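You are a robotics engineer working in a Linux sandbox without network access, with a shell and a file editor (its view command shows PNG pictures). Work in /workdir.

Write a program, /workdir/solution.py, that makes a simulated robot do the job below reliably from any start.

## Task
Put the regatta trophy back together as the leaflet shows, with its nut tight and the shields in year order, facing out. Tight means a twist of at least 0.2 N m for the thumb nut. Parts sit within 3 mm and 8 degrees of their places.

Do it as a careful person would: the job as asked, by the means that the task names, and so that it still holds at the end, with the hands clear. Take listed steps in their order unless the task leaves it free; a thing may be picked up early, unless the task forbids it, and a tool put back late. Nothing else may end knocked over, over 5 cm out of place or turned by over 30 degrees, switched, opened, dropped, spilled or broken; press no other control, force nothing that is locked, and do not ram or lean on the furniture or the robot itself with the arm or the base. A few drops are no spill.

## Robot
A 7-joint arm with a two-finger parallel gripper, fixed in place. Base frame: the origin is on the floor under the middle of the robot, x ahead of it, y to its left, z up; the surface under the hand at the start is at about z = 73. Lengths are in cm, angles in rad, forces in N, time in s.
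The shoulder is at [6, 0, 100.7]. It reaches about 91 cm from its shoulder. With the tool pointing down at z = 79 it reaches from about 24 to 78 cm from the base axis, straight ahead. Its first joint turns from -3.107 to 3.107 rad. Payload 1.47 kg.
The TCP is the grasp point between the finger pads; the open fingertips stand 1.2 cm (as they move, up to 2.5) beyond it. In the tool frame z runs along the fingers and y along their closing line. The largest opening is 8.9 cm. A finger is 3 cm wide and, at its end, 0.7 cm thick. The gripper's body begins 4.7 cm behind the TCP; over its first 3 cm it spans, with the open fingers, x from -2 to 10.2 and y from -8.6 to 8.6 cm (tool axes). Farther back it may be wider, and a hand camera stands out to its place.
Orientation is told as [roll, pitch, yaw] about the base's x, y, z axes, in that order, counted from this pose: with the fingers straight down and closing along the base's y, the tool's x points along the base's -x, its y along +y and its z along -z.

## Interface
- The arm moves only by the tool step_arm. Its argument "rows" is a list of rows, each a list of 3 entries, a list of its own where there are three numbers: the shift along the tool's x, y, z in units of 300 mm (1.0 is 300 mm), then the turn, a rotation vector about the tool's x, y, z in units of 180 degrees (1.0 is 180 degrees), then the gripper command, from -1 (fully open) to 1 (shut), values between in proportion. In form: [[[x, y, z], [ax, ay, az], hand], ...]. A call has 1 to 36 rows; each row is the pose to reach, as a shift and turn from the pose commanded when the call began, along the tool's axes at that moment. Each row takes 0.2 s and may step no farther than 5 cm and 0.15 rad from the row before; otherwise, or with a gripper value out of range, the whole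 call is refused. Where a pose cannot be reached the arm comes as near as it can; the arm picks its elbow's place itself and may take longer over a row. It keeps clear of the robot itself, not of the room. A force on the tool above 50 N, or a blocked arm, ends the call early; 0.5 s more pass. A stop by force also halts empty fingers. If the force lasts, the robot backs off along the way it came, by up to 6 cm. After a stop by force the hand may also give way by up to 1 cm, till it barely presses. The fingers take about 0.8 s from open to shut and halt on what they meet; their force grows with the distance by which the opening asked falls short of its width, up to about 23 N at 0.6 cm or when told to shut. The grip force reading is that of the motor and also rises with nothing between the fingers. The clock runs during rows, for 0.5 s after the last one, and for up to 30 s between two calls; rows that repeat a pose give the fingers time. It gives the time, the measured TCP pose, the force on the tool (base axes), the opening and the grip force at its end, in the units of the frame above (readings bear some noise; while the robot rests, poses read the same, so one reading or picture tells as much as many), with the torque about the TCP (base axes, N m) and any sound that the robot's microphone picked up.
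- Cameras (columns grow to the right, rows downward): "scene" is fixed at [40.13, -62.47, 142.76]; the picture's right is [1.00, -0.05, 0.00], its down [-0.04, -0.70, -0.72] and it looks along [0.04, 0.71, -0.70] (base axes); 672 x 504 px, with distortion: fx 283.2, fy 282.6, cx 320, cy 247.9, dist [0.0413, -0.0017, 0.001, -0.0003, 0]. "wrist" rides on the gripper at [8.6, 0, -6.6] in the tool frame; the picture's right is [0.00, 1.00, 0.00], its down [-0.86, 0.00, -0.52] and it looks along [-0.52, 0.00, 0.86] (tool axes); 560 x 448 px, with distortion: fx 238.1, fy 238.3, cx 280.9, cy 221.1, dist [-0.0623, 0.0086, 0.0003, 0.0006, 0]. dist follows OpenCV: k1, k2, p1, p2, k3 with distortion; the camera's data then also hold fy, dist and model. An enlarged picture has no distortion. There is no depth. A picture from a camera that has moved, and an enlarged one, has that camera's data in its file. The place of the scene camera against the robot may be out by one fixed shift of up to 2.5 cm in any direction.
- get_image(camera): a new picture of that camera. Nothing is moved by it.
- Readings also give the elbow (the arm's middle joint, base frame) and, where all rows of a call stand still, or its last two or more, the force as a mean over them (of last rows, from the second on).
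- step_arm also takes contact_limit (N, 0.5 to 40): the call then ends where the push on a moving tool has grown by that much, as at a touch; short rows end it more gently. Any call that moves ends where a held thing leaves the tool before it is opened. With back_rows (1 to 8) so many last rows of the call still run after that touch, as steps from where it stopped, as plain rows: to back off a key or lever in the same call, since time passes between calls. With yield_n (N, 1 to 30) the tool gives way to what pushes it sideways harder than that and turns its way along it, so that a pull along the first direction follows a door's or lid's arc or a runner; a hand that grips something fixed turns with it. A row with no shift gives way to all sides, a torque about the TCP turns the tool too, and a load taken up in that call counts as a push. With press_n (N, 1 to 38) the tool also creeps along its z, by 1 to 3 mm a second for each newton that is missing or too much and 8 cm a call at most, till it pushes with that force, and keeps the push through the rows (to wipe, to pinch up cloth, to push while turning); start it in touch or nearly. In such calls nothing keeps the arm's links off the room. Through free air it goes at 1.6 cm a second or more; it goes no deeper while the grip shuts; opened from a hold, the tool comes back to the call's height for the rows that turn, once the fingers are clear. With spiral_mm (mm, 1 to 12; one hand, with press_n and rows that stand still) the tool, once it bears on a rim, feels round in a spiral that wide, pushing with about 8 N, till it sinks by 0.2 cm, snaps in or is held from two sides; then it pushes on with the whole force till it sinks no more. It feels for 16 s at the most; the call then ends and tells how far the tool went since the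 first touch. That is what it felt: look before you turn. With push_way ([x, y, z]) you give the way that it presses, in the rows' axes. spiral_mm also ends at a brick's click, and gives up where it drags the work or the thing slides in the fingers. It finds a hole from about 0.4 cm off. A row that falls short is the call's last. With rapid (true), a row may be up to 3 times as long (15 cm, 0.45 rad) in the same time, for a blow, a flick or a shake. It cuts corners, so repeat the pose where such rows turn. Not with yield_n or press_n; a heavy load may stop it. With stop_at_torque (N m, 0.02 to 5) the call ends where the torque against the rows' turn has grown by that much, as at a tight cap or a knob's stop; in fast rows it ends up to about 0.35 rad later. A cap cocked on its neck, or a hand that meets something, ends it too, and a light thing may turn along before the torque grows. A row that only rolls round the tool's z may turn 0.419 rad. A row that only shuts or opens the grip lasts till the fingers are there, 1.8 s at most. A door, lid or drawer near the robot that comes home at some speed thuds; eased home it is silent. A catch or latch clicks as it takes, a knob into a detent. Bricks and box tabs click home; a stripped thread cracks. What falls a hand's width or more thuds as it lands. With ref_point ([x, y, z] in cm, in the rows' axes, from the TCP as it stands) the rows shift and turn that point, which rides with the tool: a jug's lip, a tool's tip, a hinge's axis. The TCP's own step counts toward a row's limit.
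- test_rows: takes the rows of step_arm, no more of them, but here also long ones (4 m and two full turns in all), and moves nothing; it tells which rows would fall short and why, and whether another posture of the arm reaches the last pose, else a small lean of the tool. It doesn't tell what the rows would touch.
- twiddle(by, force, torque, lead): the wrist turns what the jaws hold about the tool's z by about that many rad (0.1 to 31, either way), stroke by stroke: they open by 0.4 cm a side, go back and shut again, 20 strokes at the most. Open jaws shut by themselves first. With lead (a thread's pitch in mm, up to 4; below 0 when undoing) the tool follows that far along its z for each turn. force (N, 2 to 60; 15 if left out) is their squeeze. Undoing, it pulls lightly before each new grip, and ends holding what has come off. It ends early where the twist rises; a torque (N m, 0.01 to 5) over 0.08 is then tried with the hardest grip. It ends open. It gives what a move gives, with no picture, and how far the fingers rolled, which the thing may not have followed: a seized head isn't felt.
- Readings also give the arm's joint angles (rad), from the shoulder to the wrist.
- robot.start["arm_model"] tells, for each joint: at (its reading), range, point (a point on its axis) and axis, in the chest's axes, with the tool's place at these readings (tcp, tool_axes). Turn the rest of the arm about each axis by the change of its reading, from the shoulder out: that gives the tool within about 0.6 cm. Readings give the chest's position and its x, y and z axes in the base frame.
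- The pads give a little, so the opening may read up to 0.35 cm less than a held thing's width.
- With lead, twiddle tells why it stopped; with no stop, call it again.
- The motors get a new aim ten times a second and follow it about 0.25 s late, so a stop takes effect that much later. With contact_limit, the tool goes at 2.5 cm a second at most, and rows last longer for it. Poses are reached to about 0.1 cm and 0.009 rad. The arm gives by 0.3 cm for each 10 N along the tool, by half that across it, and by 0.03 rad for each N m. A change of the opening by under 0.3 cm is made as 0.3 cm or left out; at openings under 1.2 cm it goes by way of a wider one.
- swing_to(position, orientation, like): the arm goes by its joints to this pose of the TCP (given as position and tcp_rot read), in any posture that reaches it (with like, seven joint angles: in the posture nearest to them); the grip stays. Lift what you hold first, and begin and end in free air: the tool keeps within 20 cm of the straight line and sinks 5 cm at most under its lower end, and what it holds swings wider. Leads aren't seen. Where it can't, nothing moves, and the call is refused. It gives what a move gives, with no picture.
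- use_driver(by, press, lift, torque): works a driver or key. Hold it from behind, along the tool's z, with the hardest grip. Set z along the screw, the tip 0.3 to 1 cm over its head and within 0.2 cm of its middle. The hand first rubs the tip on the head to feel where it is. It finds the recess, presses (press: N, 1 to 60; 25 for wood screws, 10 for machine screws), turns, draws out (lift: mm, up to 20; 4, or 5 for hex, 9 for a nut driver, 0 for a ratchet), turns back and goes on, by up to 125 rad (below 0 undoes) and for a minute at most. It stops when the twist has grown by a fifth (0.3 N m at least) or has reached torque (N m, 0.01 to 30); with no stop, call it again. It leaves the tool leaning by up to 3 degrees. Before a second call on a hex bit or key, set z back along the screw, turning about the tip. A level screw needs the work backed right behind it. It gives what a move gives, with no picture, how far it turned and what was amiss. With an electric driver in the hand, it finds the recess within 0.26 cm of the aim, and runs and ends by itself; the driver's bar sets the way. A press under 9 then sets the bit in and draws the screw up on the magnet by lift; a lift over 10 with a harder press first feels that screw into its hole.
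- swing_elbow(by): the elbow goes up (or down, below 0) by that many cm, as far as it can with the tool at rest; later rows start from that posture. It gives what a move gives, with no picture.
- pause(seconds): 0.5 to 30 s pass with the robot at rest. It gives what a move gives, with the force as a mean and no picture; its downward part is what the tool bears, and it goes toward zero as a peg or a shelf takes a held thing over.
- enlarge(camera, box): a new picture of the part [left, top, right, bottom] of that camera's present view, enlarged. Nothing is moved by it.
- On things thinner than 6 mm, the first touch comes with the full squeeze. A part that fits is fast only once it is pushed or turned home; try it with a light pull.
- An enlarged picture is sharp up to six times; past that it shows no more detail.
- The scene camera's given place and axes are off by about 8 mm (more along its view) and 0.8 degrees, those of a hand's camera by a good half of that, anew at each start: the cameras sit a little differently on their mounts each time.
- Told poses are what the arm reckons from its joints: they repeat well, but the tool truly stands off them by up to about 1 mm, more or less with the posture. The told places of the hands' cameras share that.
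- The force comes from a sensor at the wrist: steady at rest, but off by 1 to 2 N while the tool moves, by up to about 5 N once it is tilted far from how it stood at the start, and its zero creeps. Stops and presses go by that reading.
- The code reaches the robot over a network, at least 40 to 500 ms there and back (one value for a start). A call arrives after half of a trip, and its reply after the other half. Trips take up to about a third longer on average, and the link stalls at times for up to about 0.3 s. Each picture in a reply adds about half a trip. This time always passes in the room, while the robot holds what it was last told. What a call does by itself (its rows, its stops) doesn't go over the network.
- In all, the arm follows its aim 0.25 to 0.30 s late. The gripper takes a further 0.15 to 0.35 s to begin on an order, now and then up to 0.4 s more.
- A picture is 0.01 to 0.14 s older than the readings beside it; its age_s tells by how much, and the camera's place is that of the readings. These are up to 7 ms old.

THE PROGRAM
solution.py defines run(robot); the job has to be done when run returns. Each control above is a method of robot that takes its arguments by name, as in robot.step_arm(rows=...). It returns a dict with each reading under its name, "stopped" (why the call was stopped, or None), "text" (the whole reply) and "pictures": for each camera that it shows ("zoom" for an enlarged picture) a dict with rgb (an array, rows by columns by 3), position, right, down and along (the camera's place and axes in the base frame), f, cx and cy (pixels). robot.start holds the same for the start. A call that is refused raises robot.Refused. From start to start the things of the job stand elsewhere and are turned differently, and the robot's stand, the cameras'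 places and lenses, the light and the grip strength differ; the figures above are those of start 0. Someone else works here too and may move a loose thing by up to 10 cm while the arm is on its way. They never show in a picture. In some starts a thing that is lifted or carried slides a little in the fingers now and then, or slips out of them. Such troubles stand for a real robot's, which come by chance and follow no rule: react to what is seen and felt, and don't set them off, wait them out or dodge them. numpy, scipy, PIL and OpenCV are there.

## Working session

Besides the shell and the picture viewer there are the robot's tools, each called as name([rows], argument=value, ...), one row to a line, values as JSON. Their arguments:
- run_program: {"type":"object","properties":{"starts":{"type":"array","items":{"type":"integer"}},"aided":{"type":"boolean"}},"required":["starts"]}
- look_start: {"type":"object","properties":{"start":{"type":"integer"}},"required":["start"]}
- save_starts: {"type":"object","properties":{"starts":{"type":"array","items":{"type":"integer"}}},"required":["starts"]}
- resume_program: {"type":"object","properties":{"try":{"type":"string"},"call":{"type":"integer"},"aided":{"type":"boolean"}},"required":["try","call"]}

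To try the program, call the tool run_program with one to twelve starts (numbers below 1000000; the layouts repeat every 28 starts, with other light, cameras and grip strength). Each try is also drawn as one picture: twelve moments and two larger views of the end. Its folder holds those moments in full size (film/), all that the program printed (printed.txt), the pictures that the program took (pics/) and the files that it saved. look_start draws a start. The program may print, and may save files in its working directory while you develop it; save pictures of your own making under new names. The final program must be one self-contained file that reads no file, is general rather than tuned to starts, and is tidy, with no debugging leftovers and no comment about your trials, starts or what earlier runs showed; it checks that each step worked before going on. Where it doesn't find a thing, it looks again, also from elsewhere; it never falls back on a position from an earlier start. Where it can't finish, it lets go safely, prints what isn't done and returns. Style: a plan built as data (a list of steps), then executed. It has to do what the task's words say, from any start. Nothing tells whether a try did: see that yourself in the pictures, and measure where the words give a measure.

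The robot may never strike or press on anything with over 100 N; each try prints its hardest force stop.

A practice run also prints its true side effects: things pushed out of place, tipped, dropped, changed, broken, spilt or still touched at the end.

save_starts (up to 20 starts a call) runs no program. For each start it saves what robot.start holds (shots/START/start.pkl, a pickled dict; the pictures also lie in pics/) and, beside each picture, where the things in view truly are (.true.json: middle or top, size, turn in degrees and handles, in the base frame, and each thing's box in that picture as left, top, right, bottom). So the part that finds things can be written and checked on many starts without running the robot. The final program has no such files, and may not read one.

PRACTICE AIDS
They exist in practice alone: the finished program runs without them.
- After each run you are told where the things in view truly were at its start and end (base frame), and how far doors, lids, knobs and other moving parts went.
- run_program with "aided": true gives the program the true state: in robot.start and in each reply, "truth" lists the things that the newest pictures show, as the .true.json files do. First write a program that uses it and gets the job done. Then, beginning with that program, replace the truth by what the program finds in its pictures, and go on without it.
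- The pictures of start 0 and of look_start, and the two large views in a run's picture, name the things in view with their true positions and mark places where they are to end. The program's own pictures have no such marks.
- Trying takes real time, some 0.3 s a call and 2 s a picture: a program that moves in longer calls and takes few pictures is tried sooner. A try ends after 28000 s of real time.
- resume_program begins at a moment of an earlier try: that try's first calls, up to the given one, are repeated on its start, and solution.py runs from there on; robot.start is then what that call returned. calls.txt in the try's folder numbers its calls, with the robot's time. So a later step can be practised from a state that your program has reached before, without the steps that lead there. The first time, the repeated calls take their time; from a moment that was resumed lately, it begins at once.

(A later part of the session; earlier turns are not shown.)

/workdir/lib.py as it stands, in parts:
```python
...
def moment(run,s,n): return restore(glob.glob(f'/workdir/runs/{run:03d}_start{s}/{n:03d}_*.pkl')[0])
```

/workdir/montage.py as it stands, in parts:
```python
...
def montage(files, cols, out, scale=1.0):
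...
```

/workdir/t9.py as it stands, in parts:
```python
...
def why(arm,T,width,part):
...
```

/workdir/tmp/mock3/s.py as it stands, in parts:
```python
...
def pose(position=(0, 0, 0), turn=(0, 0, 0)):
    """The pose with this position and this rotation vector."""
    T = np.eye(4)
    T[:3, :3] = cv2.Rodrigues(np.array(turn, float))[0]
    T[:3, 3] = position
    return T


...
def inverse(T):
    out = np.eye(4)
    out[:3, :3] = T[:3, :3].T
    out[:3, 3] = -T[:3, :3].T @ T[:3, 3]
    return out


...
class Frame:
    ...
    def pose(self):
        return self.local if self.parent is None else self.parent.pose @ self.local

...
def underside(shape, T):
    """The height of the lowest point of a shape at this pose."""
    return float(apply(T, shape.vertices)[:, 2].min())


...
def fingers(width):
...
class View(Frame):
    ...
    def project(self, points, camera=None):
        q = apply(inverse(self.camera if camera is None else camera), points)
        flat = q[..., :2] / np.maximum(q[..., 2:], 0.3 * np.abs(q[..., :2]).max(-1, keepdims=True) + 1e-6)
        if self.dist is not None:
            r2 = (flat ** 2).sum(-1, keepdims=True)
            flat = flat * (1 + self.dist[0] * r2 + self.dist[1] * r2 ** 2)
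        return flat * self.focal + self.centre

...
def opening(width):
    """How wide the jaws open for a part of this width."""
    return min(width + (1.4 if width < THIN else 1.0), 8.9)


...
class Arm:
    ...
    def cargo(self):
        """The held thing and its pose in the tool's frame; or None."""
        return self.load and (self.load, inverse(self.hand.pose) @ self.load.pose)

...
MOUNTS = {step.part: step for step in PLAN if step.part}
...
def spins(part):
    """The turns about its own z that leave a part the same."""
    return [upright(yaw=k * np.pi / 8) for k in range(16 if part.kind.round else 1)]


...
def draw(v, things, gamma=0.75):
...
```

View /workdir/tmp/m.png

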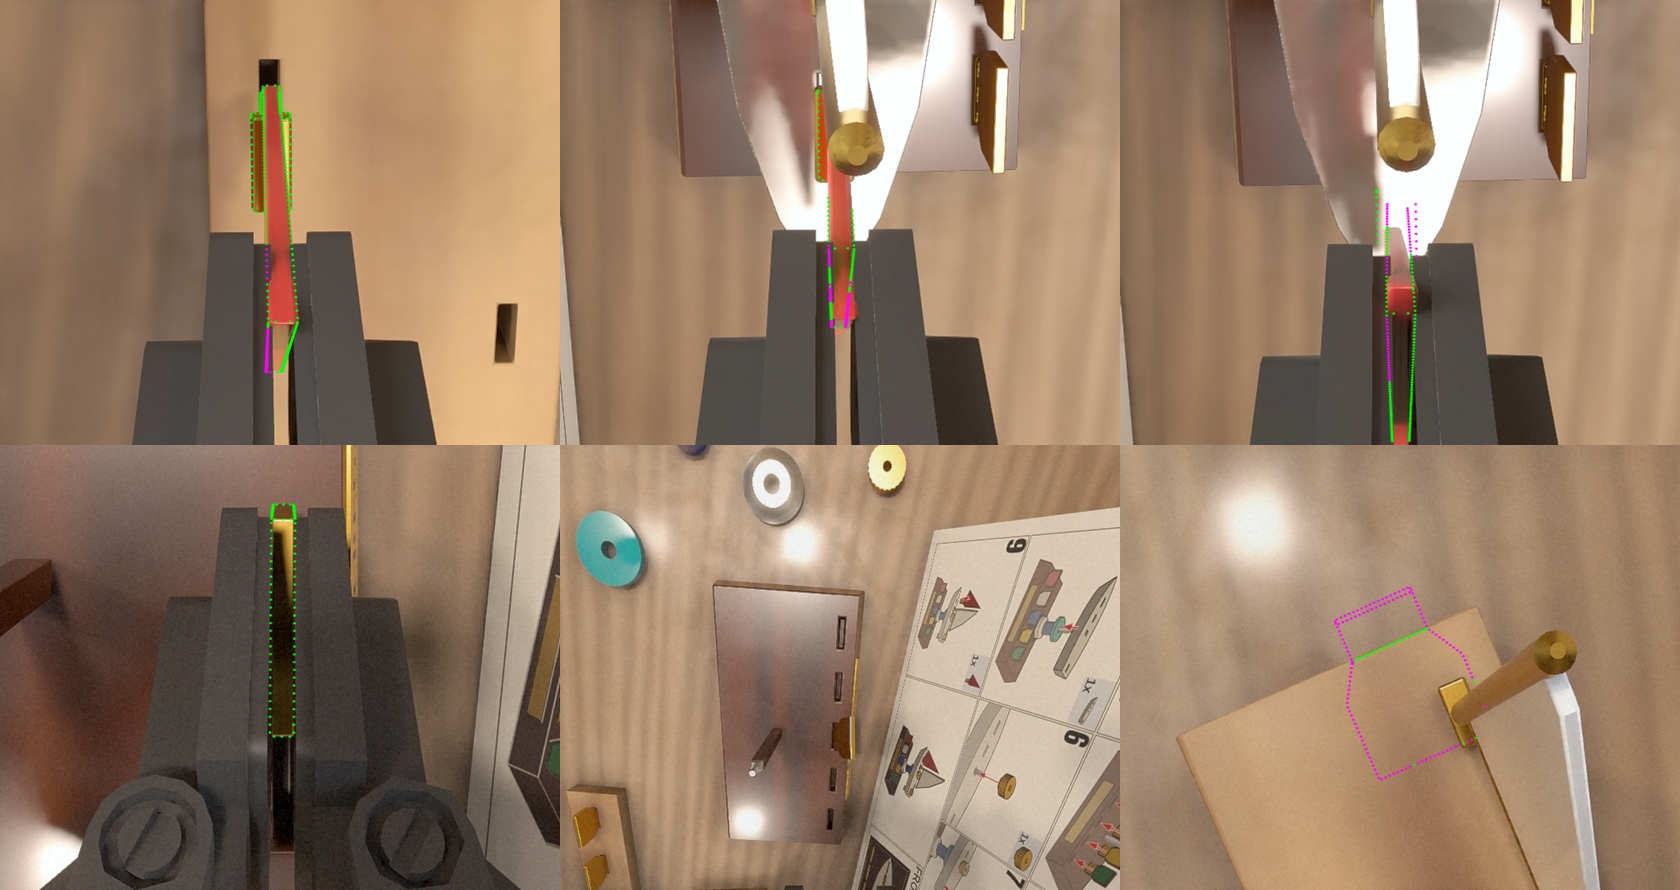

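```bash
cd /workdir && awk '/^green shield c/{f=1} f' runs/019_start18/printed.txt | cut -c1-200 | sed -n '10,42p'; echo ======; awk '/^bell foot c/{f=1} f' runs/019_start20/printed.txt | cut -c1-190 | head -44
```

```text
  047_conf_plinth c 214 [0.87]  true-off [-0.1 -0.  -0.1]
   inserted [ 0.   -0.05 -0.03] [-0.3, -0.4, -0.2]
  048_conf_green c 220 [0.93, 0.9] [ 0.1  -0.01 -0.08] [ 0.2 -0.3 -1.2] true-off [-0.1  0.   0. ]
  049_conf_plinth c 225 [0.81]  true-off [-0.1 -0.1 -0.1]
   face [-8.4 -4.5  3.4] [(0.06, 1, [0.94, -1.03])]
   face [-4.2 -4.4  3.4] [(0.04, 1, [0.83, -1.2])]
   face [-0.  -4.5  3.4] [None]
   face [ 4.2 -4.4  3.4] [(0.02, 1, [0.73, -1.35])]
   face [ 8.4 -4.4  3.4] [(0.06, 1, [0.75, -1.39])]
  050_conf_plinth c 230 [0.82]  true-off [-0.1 -0.1 -0.1]
   face [-8.4 -4.5  3.4] [(0.06, 1, [0.94, -1.03]), (0.03, 1, [0.85, -1.47])]
   face [-4.2 -4.4  3.4] [(0.04, 1, [0.83, -1.19]), (0.02, 1, [0.82, -1.5])]
   face [-0.  -4.5  3.4] [None, None]
   face [ 4.2 -4.4  3.4] [(0.02, 1, [0.73, -1.31]), (0.02, 1, [0.75, -1.27])]
   face [ 8.4 -4.4  3.4] [(0.06, 1, [0.75, -1.39]), (0.05, 1, [0.76, -1.3])]
  051_conf_plinth c 235 [0.81]  true-off [-0.1 -0.1 -0.1]
   face [-8.4 -4.5  3.4] [(0.06, 1, [0.94, -1.03]), (0.03, 1, [0.85, -1.47]), (0.05, 1, [0.84, -1.43])]
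   face [-4.2 -4.5  3.4] [(0.04, 1, [0.83, -1.2]), (0.02, 1, [0.82, -1.5]), None]
   face [-0.  -4.5  3.4] [None, None, (0.05, 1, [0.9, -0.96])]
   face [ 4.2 -4.4  3.4] [(0.03, 1, [0.73, -1.31]), (0.03, 1, [0.75, -1.27]), (0.04, 1, [0.83, -0.96])]
   face [ 8.4 -4.4  3.4] [(0.06, 1, [0.75, -1.39]), (0.06, 1, [0.76, -1.3]), (0.03, 1, [0.77, -1.39])]
  052_conf_plinth c 238 [0.8]  true-off [-0.1 -0.2 -0.1]
   face [-8.4 -4.5  3.4] [(0.05, 1, [0.96, -1.03])]
   face [-4.2 -4.4  3.4] [(0.04, 1, [0.83, -1.2])]
   face [-0.  -4.5  3.4] [None]
   face [ 4.2 -4.4  3.4] [(0.02, 1, [0.73, -1.31])]
   face [ 8.4 -4.4  3.4] [(0.06, 1, [0.73, -1.39])]
  053_conf_plinth c 243 [0.83]  true-off [-0.1 -0.2 -0.1]
   face [-8.4 -4.4  3.4] [(0.05, 1, [0.96, -1.03]), (0.03, 1, [0.86, -1.43])]
   face [-4.2 -4.4  3.4] [(0.04, 1, [0.83, -1.2]), (0.02, 1, [0.82, -1.5])]
   face [-0.  -4.5  3.4] [None, None]
   face [ 4.2 -4.4  3.4] [(0.02, 1, [0.73, -1.31]), (0.02, 1, [0.73, -1.31])]
   face [ 8.4 -4.4  3.4] [(0.06, 1, [0.73, -1.39]), (0.06, 1, [0.78, -1.3])]
======
bell foot c 283 t 459.6 cpu 66
  grip w 4.6 lean 35 cost 0.64 rise 4.5 [ 1.5  0.7  0.   1.7 -1.   0.5  1.6]
  061_conf_bell c 291 [0.91]  true-off [ 0.  -0.  -0.2]
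    step_arm c 293 [13.43, 66.23, 75.66] [-0.4, 0.3, 0.6] w 5.51  stopped in row 28: the force on the tool changed by as much as was ask 
  062_conf_bell c 295 [0.94]  true-off [ 0.  -0.1 -0.2]
  063_held_bell c 298 [0.95] [0.05 0.01 0.03] [ 0.2 -0.4  0.4] w4.25 true-off [ 0.   0.  -0.2]
  spot None [22.5 50.5 73. ] 1.0 short 0.0 lean 35 cost 0.75 rise 4.5 [ 1.4  0.3  0.   2.2 -1.2  0.5  2. ]
  064_held_bell c 303 [0.95] [-0.06  0.    0.25] [ 0.1 -2.3  0.2] w4.25 true-off [ 0.   0.  -0.2]
    step_arm c 304 [22.03, 50.34, 76.15] [-0.7, 0.6, -0.1] w 4.25  stopped in row 20: the force on the tool changed by as much as was ask 
  065_conf_bell c 307 [0.94]  true-off [ 0.1  0.  -0.1]
bell foot c 307 t 505.8 cpu 74
  grip w 4.6 lean 35 cost 0.65 rise 4.5 [ 1.4  0.3  0.   2.2 -1.2  0.5  2. ]
  066_conf_bell c 312 [0.91]  true-off [ 0.1  0.1 -0.1]
    step_arm c 314 [22.12, 50.44, 75.67] [-0.7, 0.0, 1.3] w 5.51  stopped in row 27: the force on the tool changed by as much as was ask 
  067_conf_bell c 316 [0.92]  true-off [ 0.1  0.  -0.1]
  068_held_bell c 319 [0.94] [ 0.03 -0.01  0.01] [-0.1 -0.5 -0.1] w4.25 true-off [ 0.1 -0.  -0.1]
  spot None [22.5 50.5 73. ] 1.0 short 0.0 lean 35 cost 0.66 rise 4.5 [ 1.4  0.3  0.   2.2 -1.2  0.5  2. ]
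  069_held_bell c 322 [0.94] [ 0.03 -0.01  0.01] [-0.1 -0.6 -0.1] w4.25 true-off [ 0.1 -0.1 -0.2]
    step_arm c 323 [22.18, 50.35, 75.89] [-0.6, 0.6, 0.0] w 4.25  stopped in row 20: the force on the tool changed by as much as was ask 
  070_conf_bell c 326 [0.94]  true-off [ 0.  -0.  -0.1]
bell foot c 326 t 539.4 cpu 81
  grip w 4.6 lean 35 cost 0.65 rise 4.5 [ 1.4  0.3  0.   2.2 -1.2  0.5  2. ]
  071_conf_bell c 331 [0.91]  true-off [ 0.1 -0.  -0.1]
    step_arm c 333 [22.19, 50.27, 75.65] [-0.5, 0.5, 0.3] w 5.51  stopped in row 26: the force on the tool changed by as much as was ask 
  072_conf_bell c 335 [0.93]  true-off [ 0.1 -0.  -0.2]
  073_held_bell c 338 [0.94] [ 0.01 -0.    0.02] [ 0.  -0.6  0. ] w4.25 true-off [ 0.1  0.  -0.1]
  spot None [22.5 50.5 73. ] 1.0 short 0.0 lean 35 cost 0.71 rise 4.5 [ 1.4  0.4  0.   2.2 -1.2  0.5  2. ]
  074_held_bell c 341 [0.94] [ 0.01 -0.    0.02] [ 0.  -0.6  0. ] w4.25 true-off [ 0.1 -0.  -0.1]
    step_arm c 342 [22.12, 50.37, 75.86] [0.0, 0.7, -0.1] w 4.25  stopped in row 20: the force on the tool changed by as much as was ask 
  075_conf_bell c 345 [0.94]  true-off [ 0.  -0.  -0.1]
bell foot c 345 t 572.9 cpu 88
  grip w 4.6 lean 35 cost 0.65 rise 4.5 [ 1.4  0.3  0.   2.2 -1.2  0.5  2. ]
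  076_conf_bell c 350 [0.91]  true-off [ 0.1 -0.  -0.2]
    step_arm c 352 [22.08, 50.36, 75.68] [-0.2, 0.2, 0.8] w 5.51  stopped in row 27: the force on the tool changed by as much as was ask 
  077_conf_bell c 354 [0.92]  true-off [ 0.1 -0.  -0.1]
  078_held_bell c 357 [0.95] [ 0.03 -0.02  0.01] [-0.2 -0.5 -0.3] w4.25 true-off [ 0.1  0.  -0.1]
  spot None [22.5 50.5 73. ] 1.0 short 0.0 lean 35 cost 0.66 rise 4.5 [ 1.4  0.3  0.   2.2 -1.2  0.5  2. ]
  079_held_bell c 360 [0.95] [ 0.03 -0.02  0.01] [-0.2 -0.5 -0.3] w4.25 true-off [ 0.  -0.  -0.2]
    step_arm c 361 [22.02, 50.39, 75.91] [-0.2, 0.8, -0.2] w 4.25  stopped in row 20: the force on the tool changed by as much as was ask 
  080_conf_bell c 364 [0.94]  true-off [ 0.1  0.  -0.1]
bell foot c 364 t 606.3 cpu 96
  grip w 4.6 lean 35 cost 0.65 rise 4.5 [ 1.4  0.3  0.   2.2 -1.2  0.5  2. ]
  081_conf_bell c 369 [0.92]  true-off [ 0.1 -0.  -0.1]
    step_arm c 371 [22.05, 50.42, 75.68] [-0.6, -0.2, 0.9] w 5.51  stopped in row 27: the force on the tool changed by as much as was ask 
```

```bash
cd /workdir && cat > t30.py <<'E'
from t9 import *
job,vs=moment(19,20,68); arm=job.arm; part,hold=arm.cargo(); step=MOUNTS['bell foot']; base=job.things['plinth']
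print('tier',job.things['round tier'].local[:3,3], 'fingers under', underside(fingers(arm.width),inverse(hold)))
for sp in spins(part)[::2]: print(why(arm,base.pose@step.seat@sp@inverse(hold),opening(arm.width),part))
ims=[]
for s,n in ((20,66),(20,67),(20,68)):
    job,vs=moment(19,s,n); p=job.things['bell foot']; v=vs[-1]; px=v.project(p.middle).astype(int); im=draw(v,[p],2.0); raw=draw(v,[],2.0); x,y=np.clip(px*2,220,(900,676)); ims+=[im[y-220:y+220,x-220:x+220]]
    ims+=[raw[y-220:y+220,x-220:x+220]]
montage(ims[::2]+ims[1::2],3,'tmp/m.png')
E
python t30.py
```

```text
tier [0.067 0.707 3.509] fingers under 0.050264447152449154
F:round tier0.1 ease0.22(el2.02 wr0.32 cl0.1) ease0.17(el2.07 wr0.27 cl2.2)
F:round tier0.0 ease0.74(el1.94 wr0.84 cl0.0) ease0.72(el1.95 wr0.82 cl1.5)
F:round tier0.1 ease0.94(el1.52 wr1.11 cl0.1) ease1.00(el1.51 wr1.18 cl2.2)
F:round tier0.1 ease0.07(el0.42 wr1.87 cl0.1) ease-1.00
F:round tier0.1 ease-1.00 ease-1.00
F:round tier0.1 ease-1.00 ease-1.00
F:round tier0.1 ease0.99(el1.47 wr1.09 cl0.1) ease1.07(el1.45 wr1.17 cl2.2)
F:round tier0.1 ease0.82(el1.90 wr0.92 cl0.1) ease0.80(el1.91 wr0.90 cl1.5)
```

View /workdir/tmp/m.png

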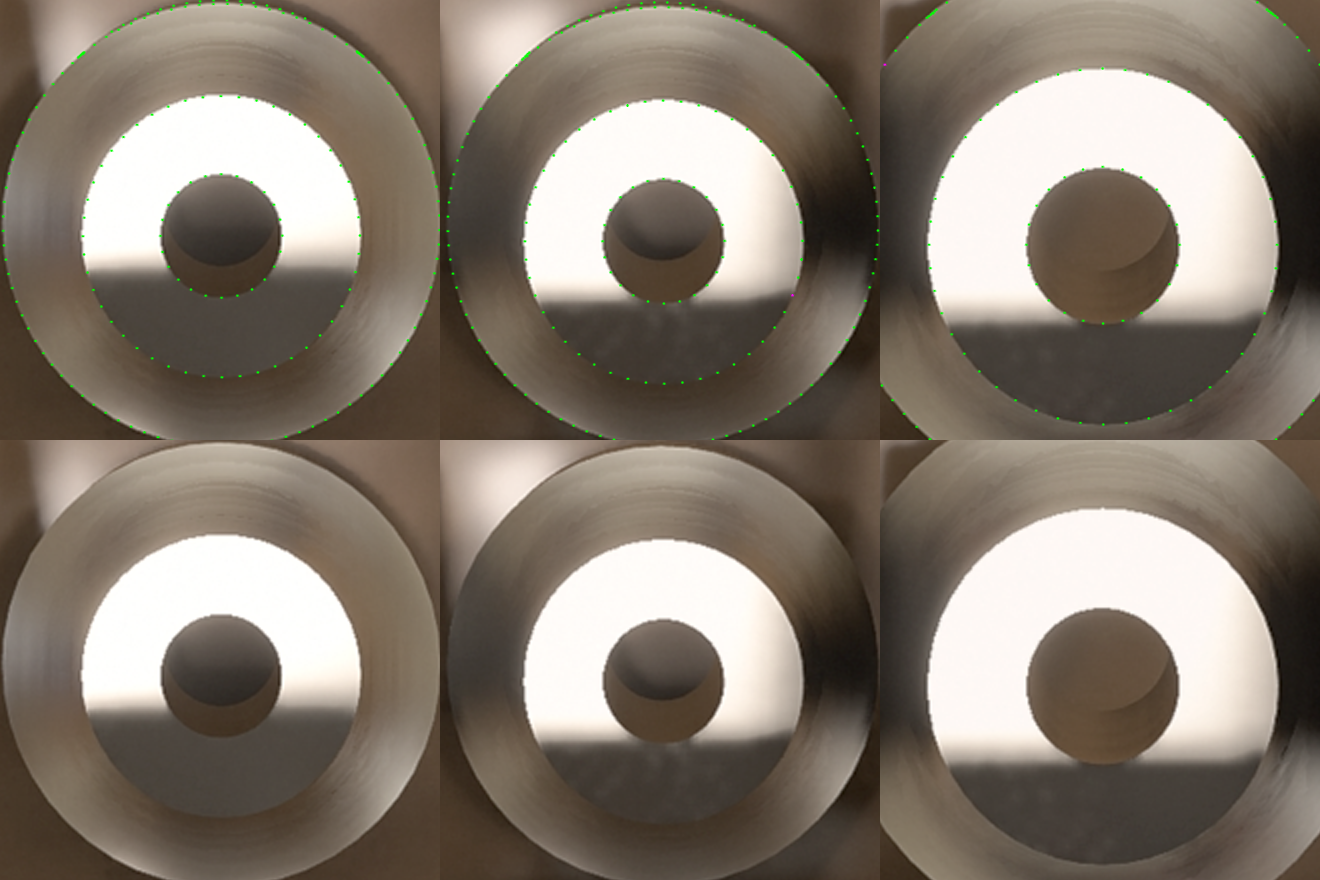

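```bash
cd /workdir && ls && wc -l src/* && cat src/h_job.py
```

```text
__pycache__
base.py
build.sh
dev_arm.py
dev_log.py
dev_run.py
dev_sweep.py
dev_x.py
dump.py
ed.py
lib.py
meas.py
mock.py
montage.py
old
p1.py
p2.py
pics
pk.py
runs
shots
solution.py
src
start0
t1.py
t10.py
t11.py
t12.py
t13.py
t14.py
t15.py
t16.py
t17.py
t18.py
t19.py
t2.py
t20.py
t21.py
t22.py
t23.py
t24.py
t25.py
t26.py
t27.py
t28.py
t29.py
t3.py
t30.py
t4.py
t5.py
t6.py
t7.py
t8.py
t9.py
tmp
  129 src/a_head.py
   65 src/b_arm.py
  103 src/c_shape.py
  198 src/d_parts.py
  225 src/e_view.py
  235 src/f_motion.py
  336 src/g_sight.py
  468 src/h_job.py
 1759 total
# ---------------------------------------------------------------- the job

# A step puts a part in its seat on a base, or looks.  The stroke is the way from first touch to the seat.
Step = namedtuple("Step", "action part base seat stroke", defaults=(None,) * 4)

PLAN = [
    Step("survey"),
    Step("read", base="strip"),
    Step("slot", "blue shield", "plinth", upright(0.0, -4.5, 3.4), 1.2),  # 2017
    Step("slot", "white shield", "plinth", upright(-4.2, -4.5, 3.4), 1.2),  # 2016
    Step("slot", "red shield", "plinth", upright(-8.4, -4.5, 3.4), 1.2),  # 2015
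    Step("slot", "yellow shield", "plinth", upright(4.2, -4.5, 3.4), 1.2),  # 2018
    Step("slot", "green shield", "plinth", upright(8.4, -4.5, 3.4), 1.2),  # 2019
    Step("proofread", base="plinth"),
    Step("thread", "round tier", "plinth", upright(0, 0.7, 3.4), 11.1),
    Step("thread", "bell foot", "plinth", upright(0, 0.7, 5.2), 9.3),
    Step("thread", "column", "plinth", upright(0, 0.7, 6.8), 7.7),
    Step("thread", "sea disc", "plinth", upright(0, 0.7, 9.4), 5.1),
    Step("thread", "hull", "plinth", upright(0, 0.7, 10.6), 3.9),
    Step("screw", "thumb nut", "plinth", upright(0, 0.7, 13.2), 1.3),
    Step("slot", "rudder", "hull", upright(7.6, 0, 2.6), 4.0),
    Step("slot", "mainsail", "hull", upright(-2.9, 0, 2.6), 2.2),
    Step("slot", "jib", "hull", upright(-6.0, 0, 2.6), 2.2),
    Step("review", base="plinth"),
]
MOUNTS = {step.part: step for step in PLAN if step.part}

# Where a part can be put: a seat on a base, or with no base a pose on the table.  The part is let
# go `short` above it, with the hand leaning by no more than `lean`.
Spot = namedtuple("Spot", "base seat stroke short lean", defaults=(0.0, 0.0, np.inf))

GAPS = (0.2, -0.05)  # the gap that the hand keeps from other things, and the one that it may make do with
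TWIST, PITCH = 0.3, 1.0  # the nut's torque in N m, and its thread's lead in mm
ATTEMPTS = 12


def level(T):
    """A tool pose, rolled about the TCP till the fingers close along a level line, if they nearly do."""
    line = T[:3, 1]
    out = pose(turn=np.cross(line, unit(line * (1, 1, 0))) * (abs(line[2]) < 0.37)) @ T
    out[:3, 3] = T[:3, 3]
    return out


def spins(part):
    """The turns about its own z that leave a part the same."""
    return [upright(yaw=k * np.pi / 8) for k in range(16 if part.kind.round else 1)]


class Job:
    """Carries out the steps of the plan."""

    def __init__(self, robot):
        self.arm = Arm(robot)
        self.scout = Scout(self.arm)
        self.eye, self.things = self.scout.eye, self.scout.things
        self.grip, self.hold = None, Frame()  # the hold is how far the part is from where the grip would have it
        self.lost, self.hints = [], {}
        self.misses, self.unsure = 0, False  # of the held part: tries to seat it, and whether it may have slid
        self.tight = False

    # ------------------------------------------------------------ choosing

    def free_ground(self, part):
        """The two places on the table that are best for putting a part down."""
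        grid = apply(self.things["leaflet"].pose,
                     [(x, y, 0) for x in range(-36, 31, 3) for y in range(-40, -15, 3)])
        taken = np.vstack([apply(thing.pose, thing.shape.points[::5])
                           for thing in self.arm.things if thing is not part])
        room = np.linalg.norm(grid[:, None, :2] - taken[:, :2], axis=2).min(1) - part.shape.radius
        merit = np.minimum(room, 8) - 0.2 * np.abs([self.arm.linkage.radius(point) - 50 for point in grid])
        first = grid[merit.argmax()]
        return first, grid[np.argmax(merit - 50 * (np.linalg.norm(grid - first, axis=1) < 10))]

    def occupant(self, step):
        """The step of another part that stands in this step's slot; or None."""
        return next((MOUNTS[shield.name] for shield in self.scout.shields
                     if shield.name != step.part and shield.parent is self.things[step.base]
                     and gap_between(shield.local, step.seat)[0] < 2), None)

    def spots(self, step):
        """Lists of spots for a part: first its seat, then others from which it can be taken anew."""
        part, base = self.things[step.part], self.things[step.base]

        def in_slot(holder, seat):
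            return [Spot(holder, seat, step.stroke, short) for short in np.arange(0, step.stroke - 0.55, 0.3)]

        def on_table(rests):
            return [Spot(None, upright(*point[:2], TABLE, yaw) @ pose(-apply(rest, part.shape.middle) * (1, 1, 0))
                         @ rest) for point in self.free_ground(part) for rest in rests
                    for yaw in np.arange(1 if part.kind.round and abs(rest[2, 2]) > 0.9 else 12) * np.pi / 6]

        def free(spot):
            T = Frame(spot.seat, spot.base).pose
            return max(gap_between(T, part.pose)) > 1 and all(
                distance_between(other.shape, other.pose, part.shape, T, 1.0) > 0.15
                for other in self.arm.things if other not in (part, spot.base))

        if step.action == "slot":
            holder, slots = (self.things["strip"], STRIP_SLOTS) if part.kind is SHIELD \
                else (self.things["block"], [RIG[part.name][1]])
            yield [] if self.occupant(step) else in_slot(base, step.seat)
            stands = [(holder, slot @ turn) for slot in slots for turn in (np.eye(4), HALF_TURN)]
            for others in (stands, [(base, step.seat @ HALF_TURN)]):
                yield [spot for stand in others for spot in filter(free, in_slot(*stand))]
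            yield list(filter(free, on_table(part.kind.rests)))
        else:
            yield [Spot(base, step.seat, step.stroke, lean=0.06 if step.action == "screw" else np.inf)]
            yield list(filter(free, on_table(part.kind.rests[:1])))
            yield list(filter(free, on_table(part.kind.rests[1:2])))

    def best_spot(self, part, spots, tool, width, least):
        """The cheapest way to put a part down with the tool at this pose in its frame."""
        options = [(3 * spot.short, raised(Frame(spot.seat @ spin, spot.base).pose, spot.short) @ tool,
                    spot._replace(seat=spot.seat @ spin)) for spot in spots for spin in spins(part)]
        options = [option for option in options if awkwardness(option[1]) < option[2].lean]
        return self.arm.cheapest(options, opening(width), (part, inverse(tool)), least)

    def best_pick(self, part, grip, least):
        """The cheapest way to take a part with this grip."""
        options = [(grip.cost, level(part.pose @ spin @ grip.tool), spin @ grip.tool) for spin in spins(part)]
        return self.arm.cheapest(options, opening(grip.width), (part, inverse(grip.tool)), least)

    def choose_grip(self, step):
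        """The grip that best serves both to take a part and to put it down, and the stance for taking it."""
        part = self.things[step.part]
        picks = {}
        for spots in self.spots(step):
            for least in GAPS:
                if least not in picks:
                    picks[least] = [(*self.best_pick(part, grip, least), grip) for grip in part.kind.grips]
                lowest, choice = np.inf, None
                for cost, stance, tool, grip in sorted(picks[least], key=lambda pick: pick[0]):
                    if cost < lowest:
                        cost += self.best_spot(part, spots, grip.tool, grip.width, least)[0]
                    if cost < lowest:
                        lowest, choice = cost, (grip._replace(tool=tool), stance)
                if choice:
                    return choice
        return None, None

    def choose_spot(self, step, skip):
        """The best spot for the held part, but for the first `skip` lists of them, and the stance there."""
        part, hold = self.arm.cargo()
        for spots in list(self.spots(step))[skip:]:
            for least in GAPS:
                _, stance, spot = self.best_spot(part, spots, inverse(hold), self.arm.width, least)
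                if stance:
                    return spot, stance
        raise Trouble(f"the {part.name} can be put nowhere")

    # ------------------------------------------------------------ taking

    def surround(self, part, grip, stance):
        """Brings the open fingers round a part, with a look at it before and after."""
        arm, scout, eye = self.arm, self.scout, self.eye
        arm.set_jaws(opening(grip.width))
        arm.travel(stance)
        if grip.width < THIN:
            eye.centre()
        slack = {part: EDGE_ON} if part.parent and grip.width < THIN else None
        scout.confirm([eye.look(), eye.look(part.corners, 2.5)], part, slack=slack)
        tool = level(part.pose @ grip.tool)
        arm.reach(raised(tool, stance.rise))
        low = underside(fingers(grip.width), tool) < underside(part.shape, part.pose) + 0.3  # so feel for the ground
        stopped = arm.move(raised(tool, -0.7 * low), 0.2 if low else 0.5, contact_limit=4 if low else 6)
        if arm.hand.pose[2, 3] > tool[2, 3] + 0.5:
            scout.confirm([eye.look()], part)
            arm.refused.append(stance.angles)
            raise Trouble(f"the fingers did not get round the {part.name}: {stopped}")
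        if stopped:
            arm.rise(0.1 + fingertips(grip.width) - fingertips(arm.width))
        elif low:
            arm.move(tool)
        scout.confirm([eye.look(part.corners, 2.5)], part, COARSE[1:], slack)
        if np.linalg.norm((arm.hand.pose - part.pose @ grip.tool)[:2, 3]) > 0.5:
            raise Trouble(f"the {part.name} has shifted")

    def drag(self, part):
        """Draws a lying part toward free ground, under the shut fingertips.  Tells whether it could try."""
        arm, goal, back = self.arm, self.free_ground(part)[0], apply(part.pose, part.shape.points.mean(0))

        def room(way):
            return min(distance_between(other.shape, other.pose, part.shape, pose(way) @ part.pose, 6.0)
                       for other in arm.things if other is not part)

        ways = [way for way in circle(5.0, 0, 16) if min(room(way / 4), room(way)) > min(room(0 * way), 0.5)]
        ways.sort(key=lambda way: np.linalg.norm(back + way - goal) - 2 * room(way))
        for lean, way, yaw in product(LEANS, ways[:4], np.arange(8) * np.pi / 4):
            T = pinch(*back, 0.0, yaw, lean)
            path = [pose(shift) @ T for shift in (6 * UP, 3 * UP, 0 * UP, way / 2, way, way + 6 * UP)]
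            if all(arm.clearance(point, 0.0, skip=part, most=1.0) > GAPS[0] for point in path):
                stance = arm.posture(T, 6.0, 0.0, part)
                if stance and arm.linkage.ease(arm.linkage.solve(path[4], stance.angles[2], stance.angles)) > 0.1:
                    arm.set_jaws(0.0)
                    arm.travel(stance)
                    arm.move(raised(T, -1.0), 0.25, contact_limit=3)
                    arm.move(pose(way) @ arm.hand.pose, 0.3, press_n=6, push_way=list(-arm.hand.pose[2, :3]))
                    arm.rise(6.0, 1.0)
                    return True
        return False

    def fetch(self, step):
        """Takes a part and lifts it clear."""
        arm, part = self.arm, self.things[step.part]
        self.hints[part] = [(part.home, part.parent)] if part.parent else []
        grip, stance = self.choose_grip(step)
        if not grip:
            if part.parent or not self.drag(part):
                arm.leeway += 2.5
                raise Trouble(f"no grip on the {part.name} serves")
            raise Missing(part, "had to be drawn into the open")
        self.surround(part, grip, stance)
        arm.load_width = grip.width
        arm.set_jaws(0.0)
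        if not max(grip.width / 2, grip.width - 0.9) < arm.reading["width"] < opening(grip.width) - 0.2:
            raise Missing(part, "is not between the fingers")
        D = inverse(arm.hand.pose) @ part.pose @ grip.tool
        self.hold.put(pose((D[0, 3], 0, D[2, 3]), (0, turn_of(D)[1], 0)), arm.hand)
        part.put(inverse(grip.tool), self.hold)
        arm.load, arm.load_width = part, arm.reading["width"]
        self.grip, self.misses, self.unsure = grip, 0, False
        arm.reach(raised(arm.hand.pose, stance.rise), 1.0)
        self.refit_load()

    def slipped(self, hold, depth, turn=0.0):
        """A hold in which the part has slid down and turned between the fingers."""
        return pose(-depth * self.arm.hand.pose[2, :3] * (1, 0, 1), (0, turn, 0)) @ hold

    def refit_load(self):
        """Finds how the part sits in the fingers; it may have slid down or turned in them."""
        arm, part, hold = self.arm, self.arm.load, self.hold
        view, home, thin = self.eye.look(part.corners, 1.5), hold.home, self.grip.width < THIN
        overlap = part.corners[:, 2].max() - underside(fingers(arm.width), arm.hand.pose)

        def attempt(depth, turn):
            hold.put(self.slipped(home, depth, turn), arm.hand)
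            fit([(view, part)], {hold: self.grip.slack}, FINE[1:] if thin else (2.5 * self.grip.slack[0],) + FINE)
            return view.support(part) + view.support(part, across=True), hold.local, hold.local

        share, _, local = attempt(0.0, 0.0)
        tries = [(share + 0.27, home, local)]
        if share < 1.65:
            turns = (0.0,) if thin and not self.misses else (0.0, -0.07, 0.07, -0.15, 0.15)
            tries += [attempt(depth, turn) for depth, turn in product(np.arange(0, overlap, 0.15), turns)]
        _, hold.home, hold.local = highest(tries)
        self.unsure |= hold.home is not home

    # ------------------------------------------------------------ putting

    def tool_over(self, spot, height, shift=(0, 0)):
        """The tool's pose with the held part this high over a spot."""
        goal = Frame(spot.seat @ upright(*shift), spot.base).pose
        return raised(goal, height) @ inverse(self.arm.cargo()[1])

    def offset(self, spot):
        """Where the held part is, from a spot on a base."""
        return (inverse(spot.base.pose @ spot.seat) @ self.arm.load.pose)[:3, 3]

    def sound(self, spot, rise):
        """Measures how low the held part hangs, by touching down beside the slot."""
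        arm, beside = self.arm, (0, 0.7)
        arm.reach(self.tool_over(spot, rise), 1.0)
        arm.reach(self.tool_over(spot, rise, beside))
        arm.move(self.tool_over(spot, spot.stroke - 3, beside), 0.2, contact_limit=3)
        self.hold.put(self.slipped(self.hold.local, self.offset(spot)[2] - spot.stroke), arm.hand)
        arm.rise(1.2)

    def line_up(self, spot, stance):
        """Brings the held part over the mouth of a seat, by sight of both."""
        arm, scout, part, base = self.arm, self.scout, self.arm.load, spot.base.chain[-1]
        scout.confirm([self.eye.look(base.corners, 1.0)], base)
        arm.reach(self.tool_over(spot, spot.short + stance.rise))
        if arm.move(self.tool_over(spot, spot.stroke + 1.5), 0.5, contact_limit=6):
            self.unsure = True
            arm.rise(1.5)
        self.refit_load()
        scout.confirm([self.eye.look(part.corners, 3.5)], base, (0.25,) + FINE)
        if self.grip.width < THIN and (self.unsure or self.misses):
            self.sound(spot, spot.short + stance.rise)
        if arm.clearance(self.tool_over(spot, spot.short), opening(arm.width), skip=part, most=1.0) < GAPS[1] - 0.15:
            raise Trouble(f"the {part.name} has slid too far for this stance")
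        arm.reach(self.tool_over(spot, spot.stroke + 1.2), 0.25, contact_limit=6)

    def insert(self, spot):
        """Lowers the held part into its seat, feeling round for the way where it sticks."""
        arm, shift = self.arm, (0, 0)
        stopped = arm.move(self.tool_over(spot, spot.stroke - 0.5), 0.12, contact_limit=7)
        for spiral in (3, 3, 6):
            if not stopped:
                arm.move(self.tool_over(spot, spot.short, shift), 0.25, contact_limit=7)
            height = self.offset(spot)[2]
            if height < spot.short + 0.4:
                return
            caught = arm.call("step_arm", rows=[[[0, 0, 0], [0, 0, 0], 1.0]] * 3, press_n=6, spiral_mm=spiral,
                              push_way=list(-arm.hand.pose[2, :3]))
            if caught and height - 0.15 < self.offset(spot)[2] < min(spot.stroke - 0.3, spot.short + 1.3):
                return  # it is home, and sits lower in the fingers than was thought
            stopped, shift = None, self.offset(spot)[:2]
        if self.offset(spot)[2] > spot.short + 0.4:
            raise Trouble(f"the {arm.load.name} does not go in")

    def tighten(self, nut):
        """Turns the nut between the fingers down its thread till it is tight."""
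        arm = self.arm
        arm.load, arm.jaws, arm.load_width = None, 1.0, nut.kind.grips[0].width
        for _ in range(6):
            stopped = arm.call("twiddle", by=20, torque=TWIST, lead=PITCH)
            if stopped:
                break
        self.tight = "rose to the torque" in (stopped or "")

    def leave(self, part, spot, rise):
        """Lets go of a part, goes up, and looks whether it sits as it should."""
        arm, scout = self.arm, self.scout
        arm.load, seat = None, spot.seat @ part.kind.sag if spot.base else spot.seat
        part.put(seat, spot.base)
        arm.set_jaws(opening(arm.load_width))
        arm.reach(raised(arm.hand.pose, rise), 1.0)
        slack = {part: LET_GO} if spot.base else None
        with suppress(Missing):
            scout.confirm([self.eye.look(part.corners, 2.5)], part, slack=slack)
            if not spot.base or self.sits(part, spot.seat):
                return
        part.put(seat, spot.base)
        scout.confirm(self.eye.look_round(part.middle, 24, part.corners, 3.0), part, slack=slack)
        if spot.base and not self.sits(part, spot.seat):
            part.put(part.local, spot.base)

    def deliver(self, skip):
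        """Puts the held part in its seat or, if it cannot go there as it is held, down for a new grip."""
        arm, part = self.arm, self.arm.load
        step = MOUNTS[part.name]
        spot, stance = self.choose_spot(step, skip)
        self.hints[part] += [(raised(spot.seat, height), spot.base) for height in {0.0, spot.stroke / 2}]
        arm.travel(stance)
        try:
            if spot.base is None:
                self.refit_load()
                arm.move(self.tool_over(spot, -0.3), 0.25, contact_limit=3)
            elif step.action == "screw":
                self.line_up(spot, stance)
                arm.move(self.tool_over(spot, 0.0), 0.1, contact_limit=3)
                part.put(raised(spot.seat, self.offset(spot)[2]), spot.base)
                self.tighten(part)
            else:
                self.line_up(spot, stance)
                self.insert(spot)
        except Trouble as trouble:
            self.misses += not isinstance(trouble, Missing)
            raise
        self.leave(part, spot, stance.rise)

    def retighten(self, step):
        """Takes hold of the nut where it sits on its stud, and turns it on."""
        part = self.things[step.part]
        grip = part.kind.grips[0]
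        part.put(raised(step.seat, part.local[2, 3] - step.seat[2, 3]), part.parent)
        _, stance, tool = self.best_pick(part, grip, GAPS[1])
        if not stance:
            raise Trouble("the nut is out of reach")
        self.surround(part, grip._replace(tool=tool), stance)
        self.tighten(part)
        self.leave(part, Spot(part.parent, step.seat), stance.rise)

    # ------------------------------------------------------------ checking

    @staticmethod
    def sits(part, seat):
        shift, turn = gap_between(seat, part.local)
        return shift < 0.28 and (np.arccos(min(part.local[2, 2], 1.0)) if part.kind.round else turn) < 0.13

    def done(self, step):
        part = self.things[step.part]
        return (part.parent is self.things[step.base] and part not in self.lost and self.sits(part, step.seat)
                and (self.tight or step.action != "screw"))

    def proofread(self, base):
        """Reads the shields on the trophy, and puts right those that are out of order or face inward."""
        steps = [MOUNTS[name] for name in ENAMELS]
        return all(map(self.mount, steps)) and self.scout.read_row(base) and all(map(self.done, steps))

    def review(self, base):
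        """Looks the whole trophy over, and puts back what has come out of its slot."""
        steps = [step for step in PLAN if step.action == "slot"]
        if not all(map(self.mount, steps)):
            return False
        whole = np.vstack([thing.corners for thing in self.scout.group(base)])
        views = self.eye.look_round(apply(base.pose, (0, 0, 12)), 38, whole, 1.0)
        self.scout.confirm(views, base)
        for part in (self.things[step.part] for step in steps):
            if support(views, [part]) < SEEN:
                self.scout.confirm(self.eye.look_round(part.middle, 28, part.corners, 3.0), part)
        return True

    # ------------------------------------------------------------ carrying out

    def mount(self, step):
        """Does what a part needs next on its way to its seat.  Tells whether it is there."""
        if self.done(step):
            return True
        if step.action == "screw" and self.things[step.part].parent is self.things[step.base]:
            self.retighten(step)
        else:
            if not self.arm.load:
                self.fetch(self.occupant(step) or step)
            self.deliver(int(self.misses >= 2))
        return self.done(step)

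    def attempt(self, step):
        """Has one go at a step.  Tells whether it is done."""
        while self.lost:
            self.scout.seek(self.lost[-1], self.hints.get(self.lost[-1], ()))
            self.lost.pop()
        if step.part:
            return self.mount(step)
        if step.action == "survey":
            return self.scout.survey()
        look = {"read": self.scout.read_row, "proofread": self.proofread, "review": self.review}[step.action]
        return look(self.things[step.base])

    def carry_out(self, step):
        """Works at a step till it is done; after a mishap, backs off and goes on from how things are."""
        shaken = False
        self.arm.refused, self.arm.leeway = [], 0.0
        for _ in range(ATTEMPTS):
            try:
                if shaken:
                    self.arm.retreat()
                shaken = False
                if self.attempt(step):
                    return
            except Trouble as trouble:
                print(f"{trouble}; trying again")
                shaken = True
                if isinstance(trouble, Missing) and trouble.thing not in self.lost:
                    self.lost.append(trouble.thing)
        raise Defeat(f"too many attempts to {step.action} the {step.part or step.base or 'table'} have failed")

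    def let_go(self):
        """Puts down what the hand holds, and takes the hand clear."""
        arm = self.arm
        for task in (arm.retreat, lambda: arm.load and self.deliver(1), self.lower_load, arm.retreat,
                     lambda: arm.rise(8)):
            try:
                task()
            except Trouble as trouble:
                print(trouble)

    def lower_load(self):
        """Lowers a held part till it touches something, and lets it stand there."""
        arm, part = self.arm, self.arm.load
        if part:
            arm.move(raised(arm.hand.pose, TABLE - part.corners[:, 2].min()), 0.5, contact_limit=4)
            part.put(part.pose)
            arm.load = None


def run(robot):
    job = Job(robot)
    try:
        for step in PLAN:
            job.carry_out(step)
    except Defeat as defeat:
        print(f"Stopping: {defeat}.")
        job.let_go()
    undone = [name for name, step in MOUNTS.items() if not job.done(step)]
    print(f"Not done: {', '.join(undone)}." if undone else "The trophy is together.")
```

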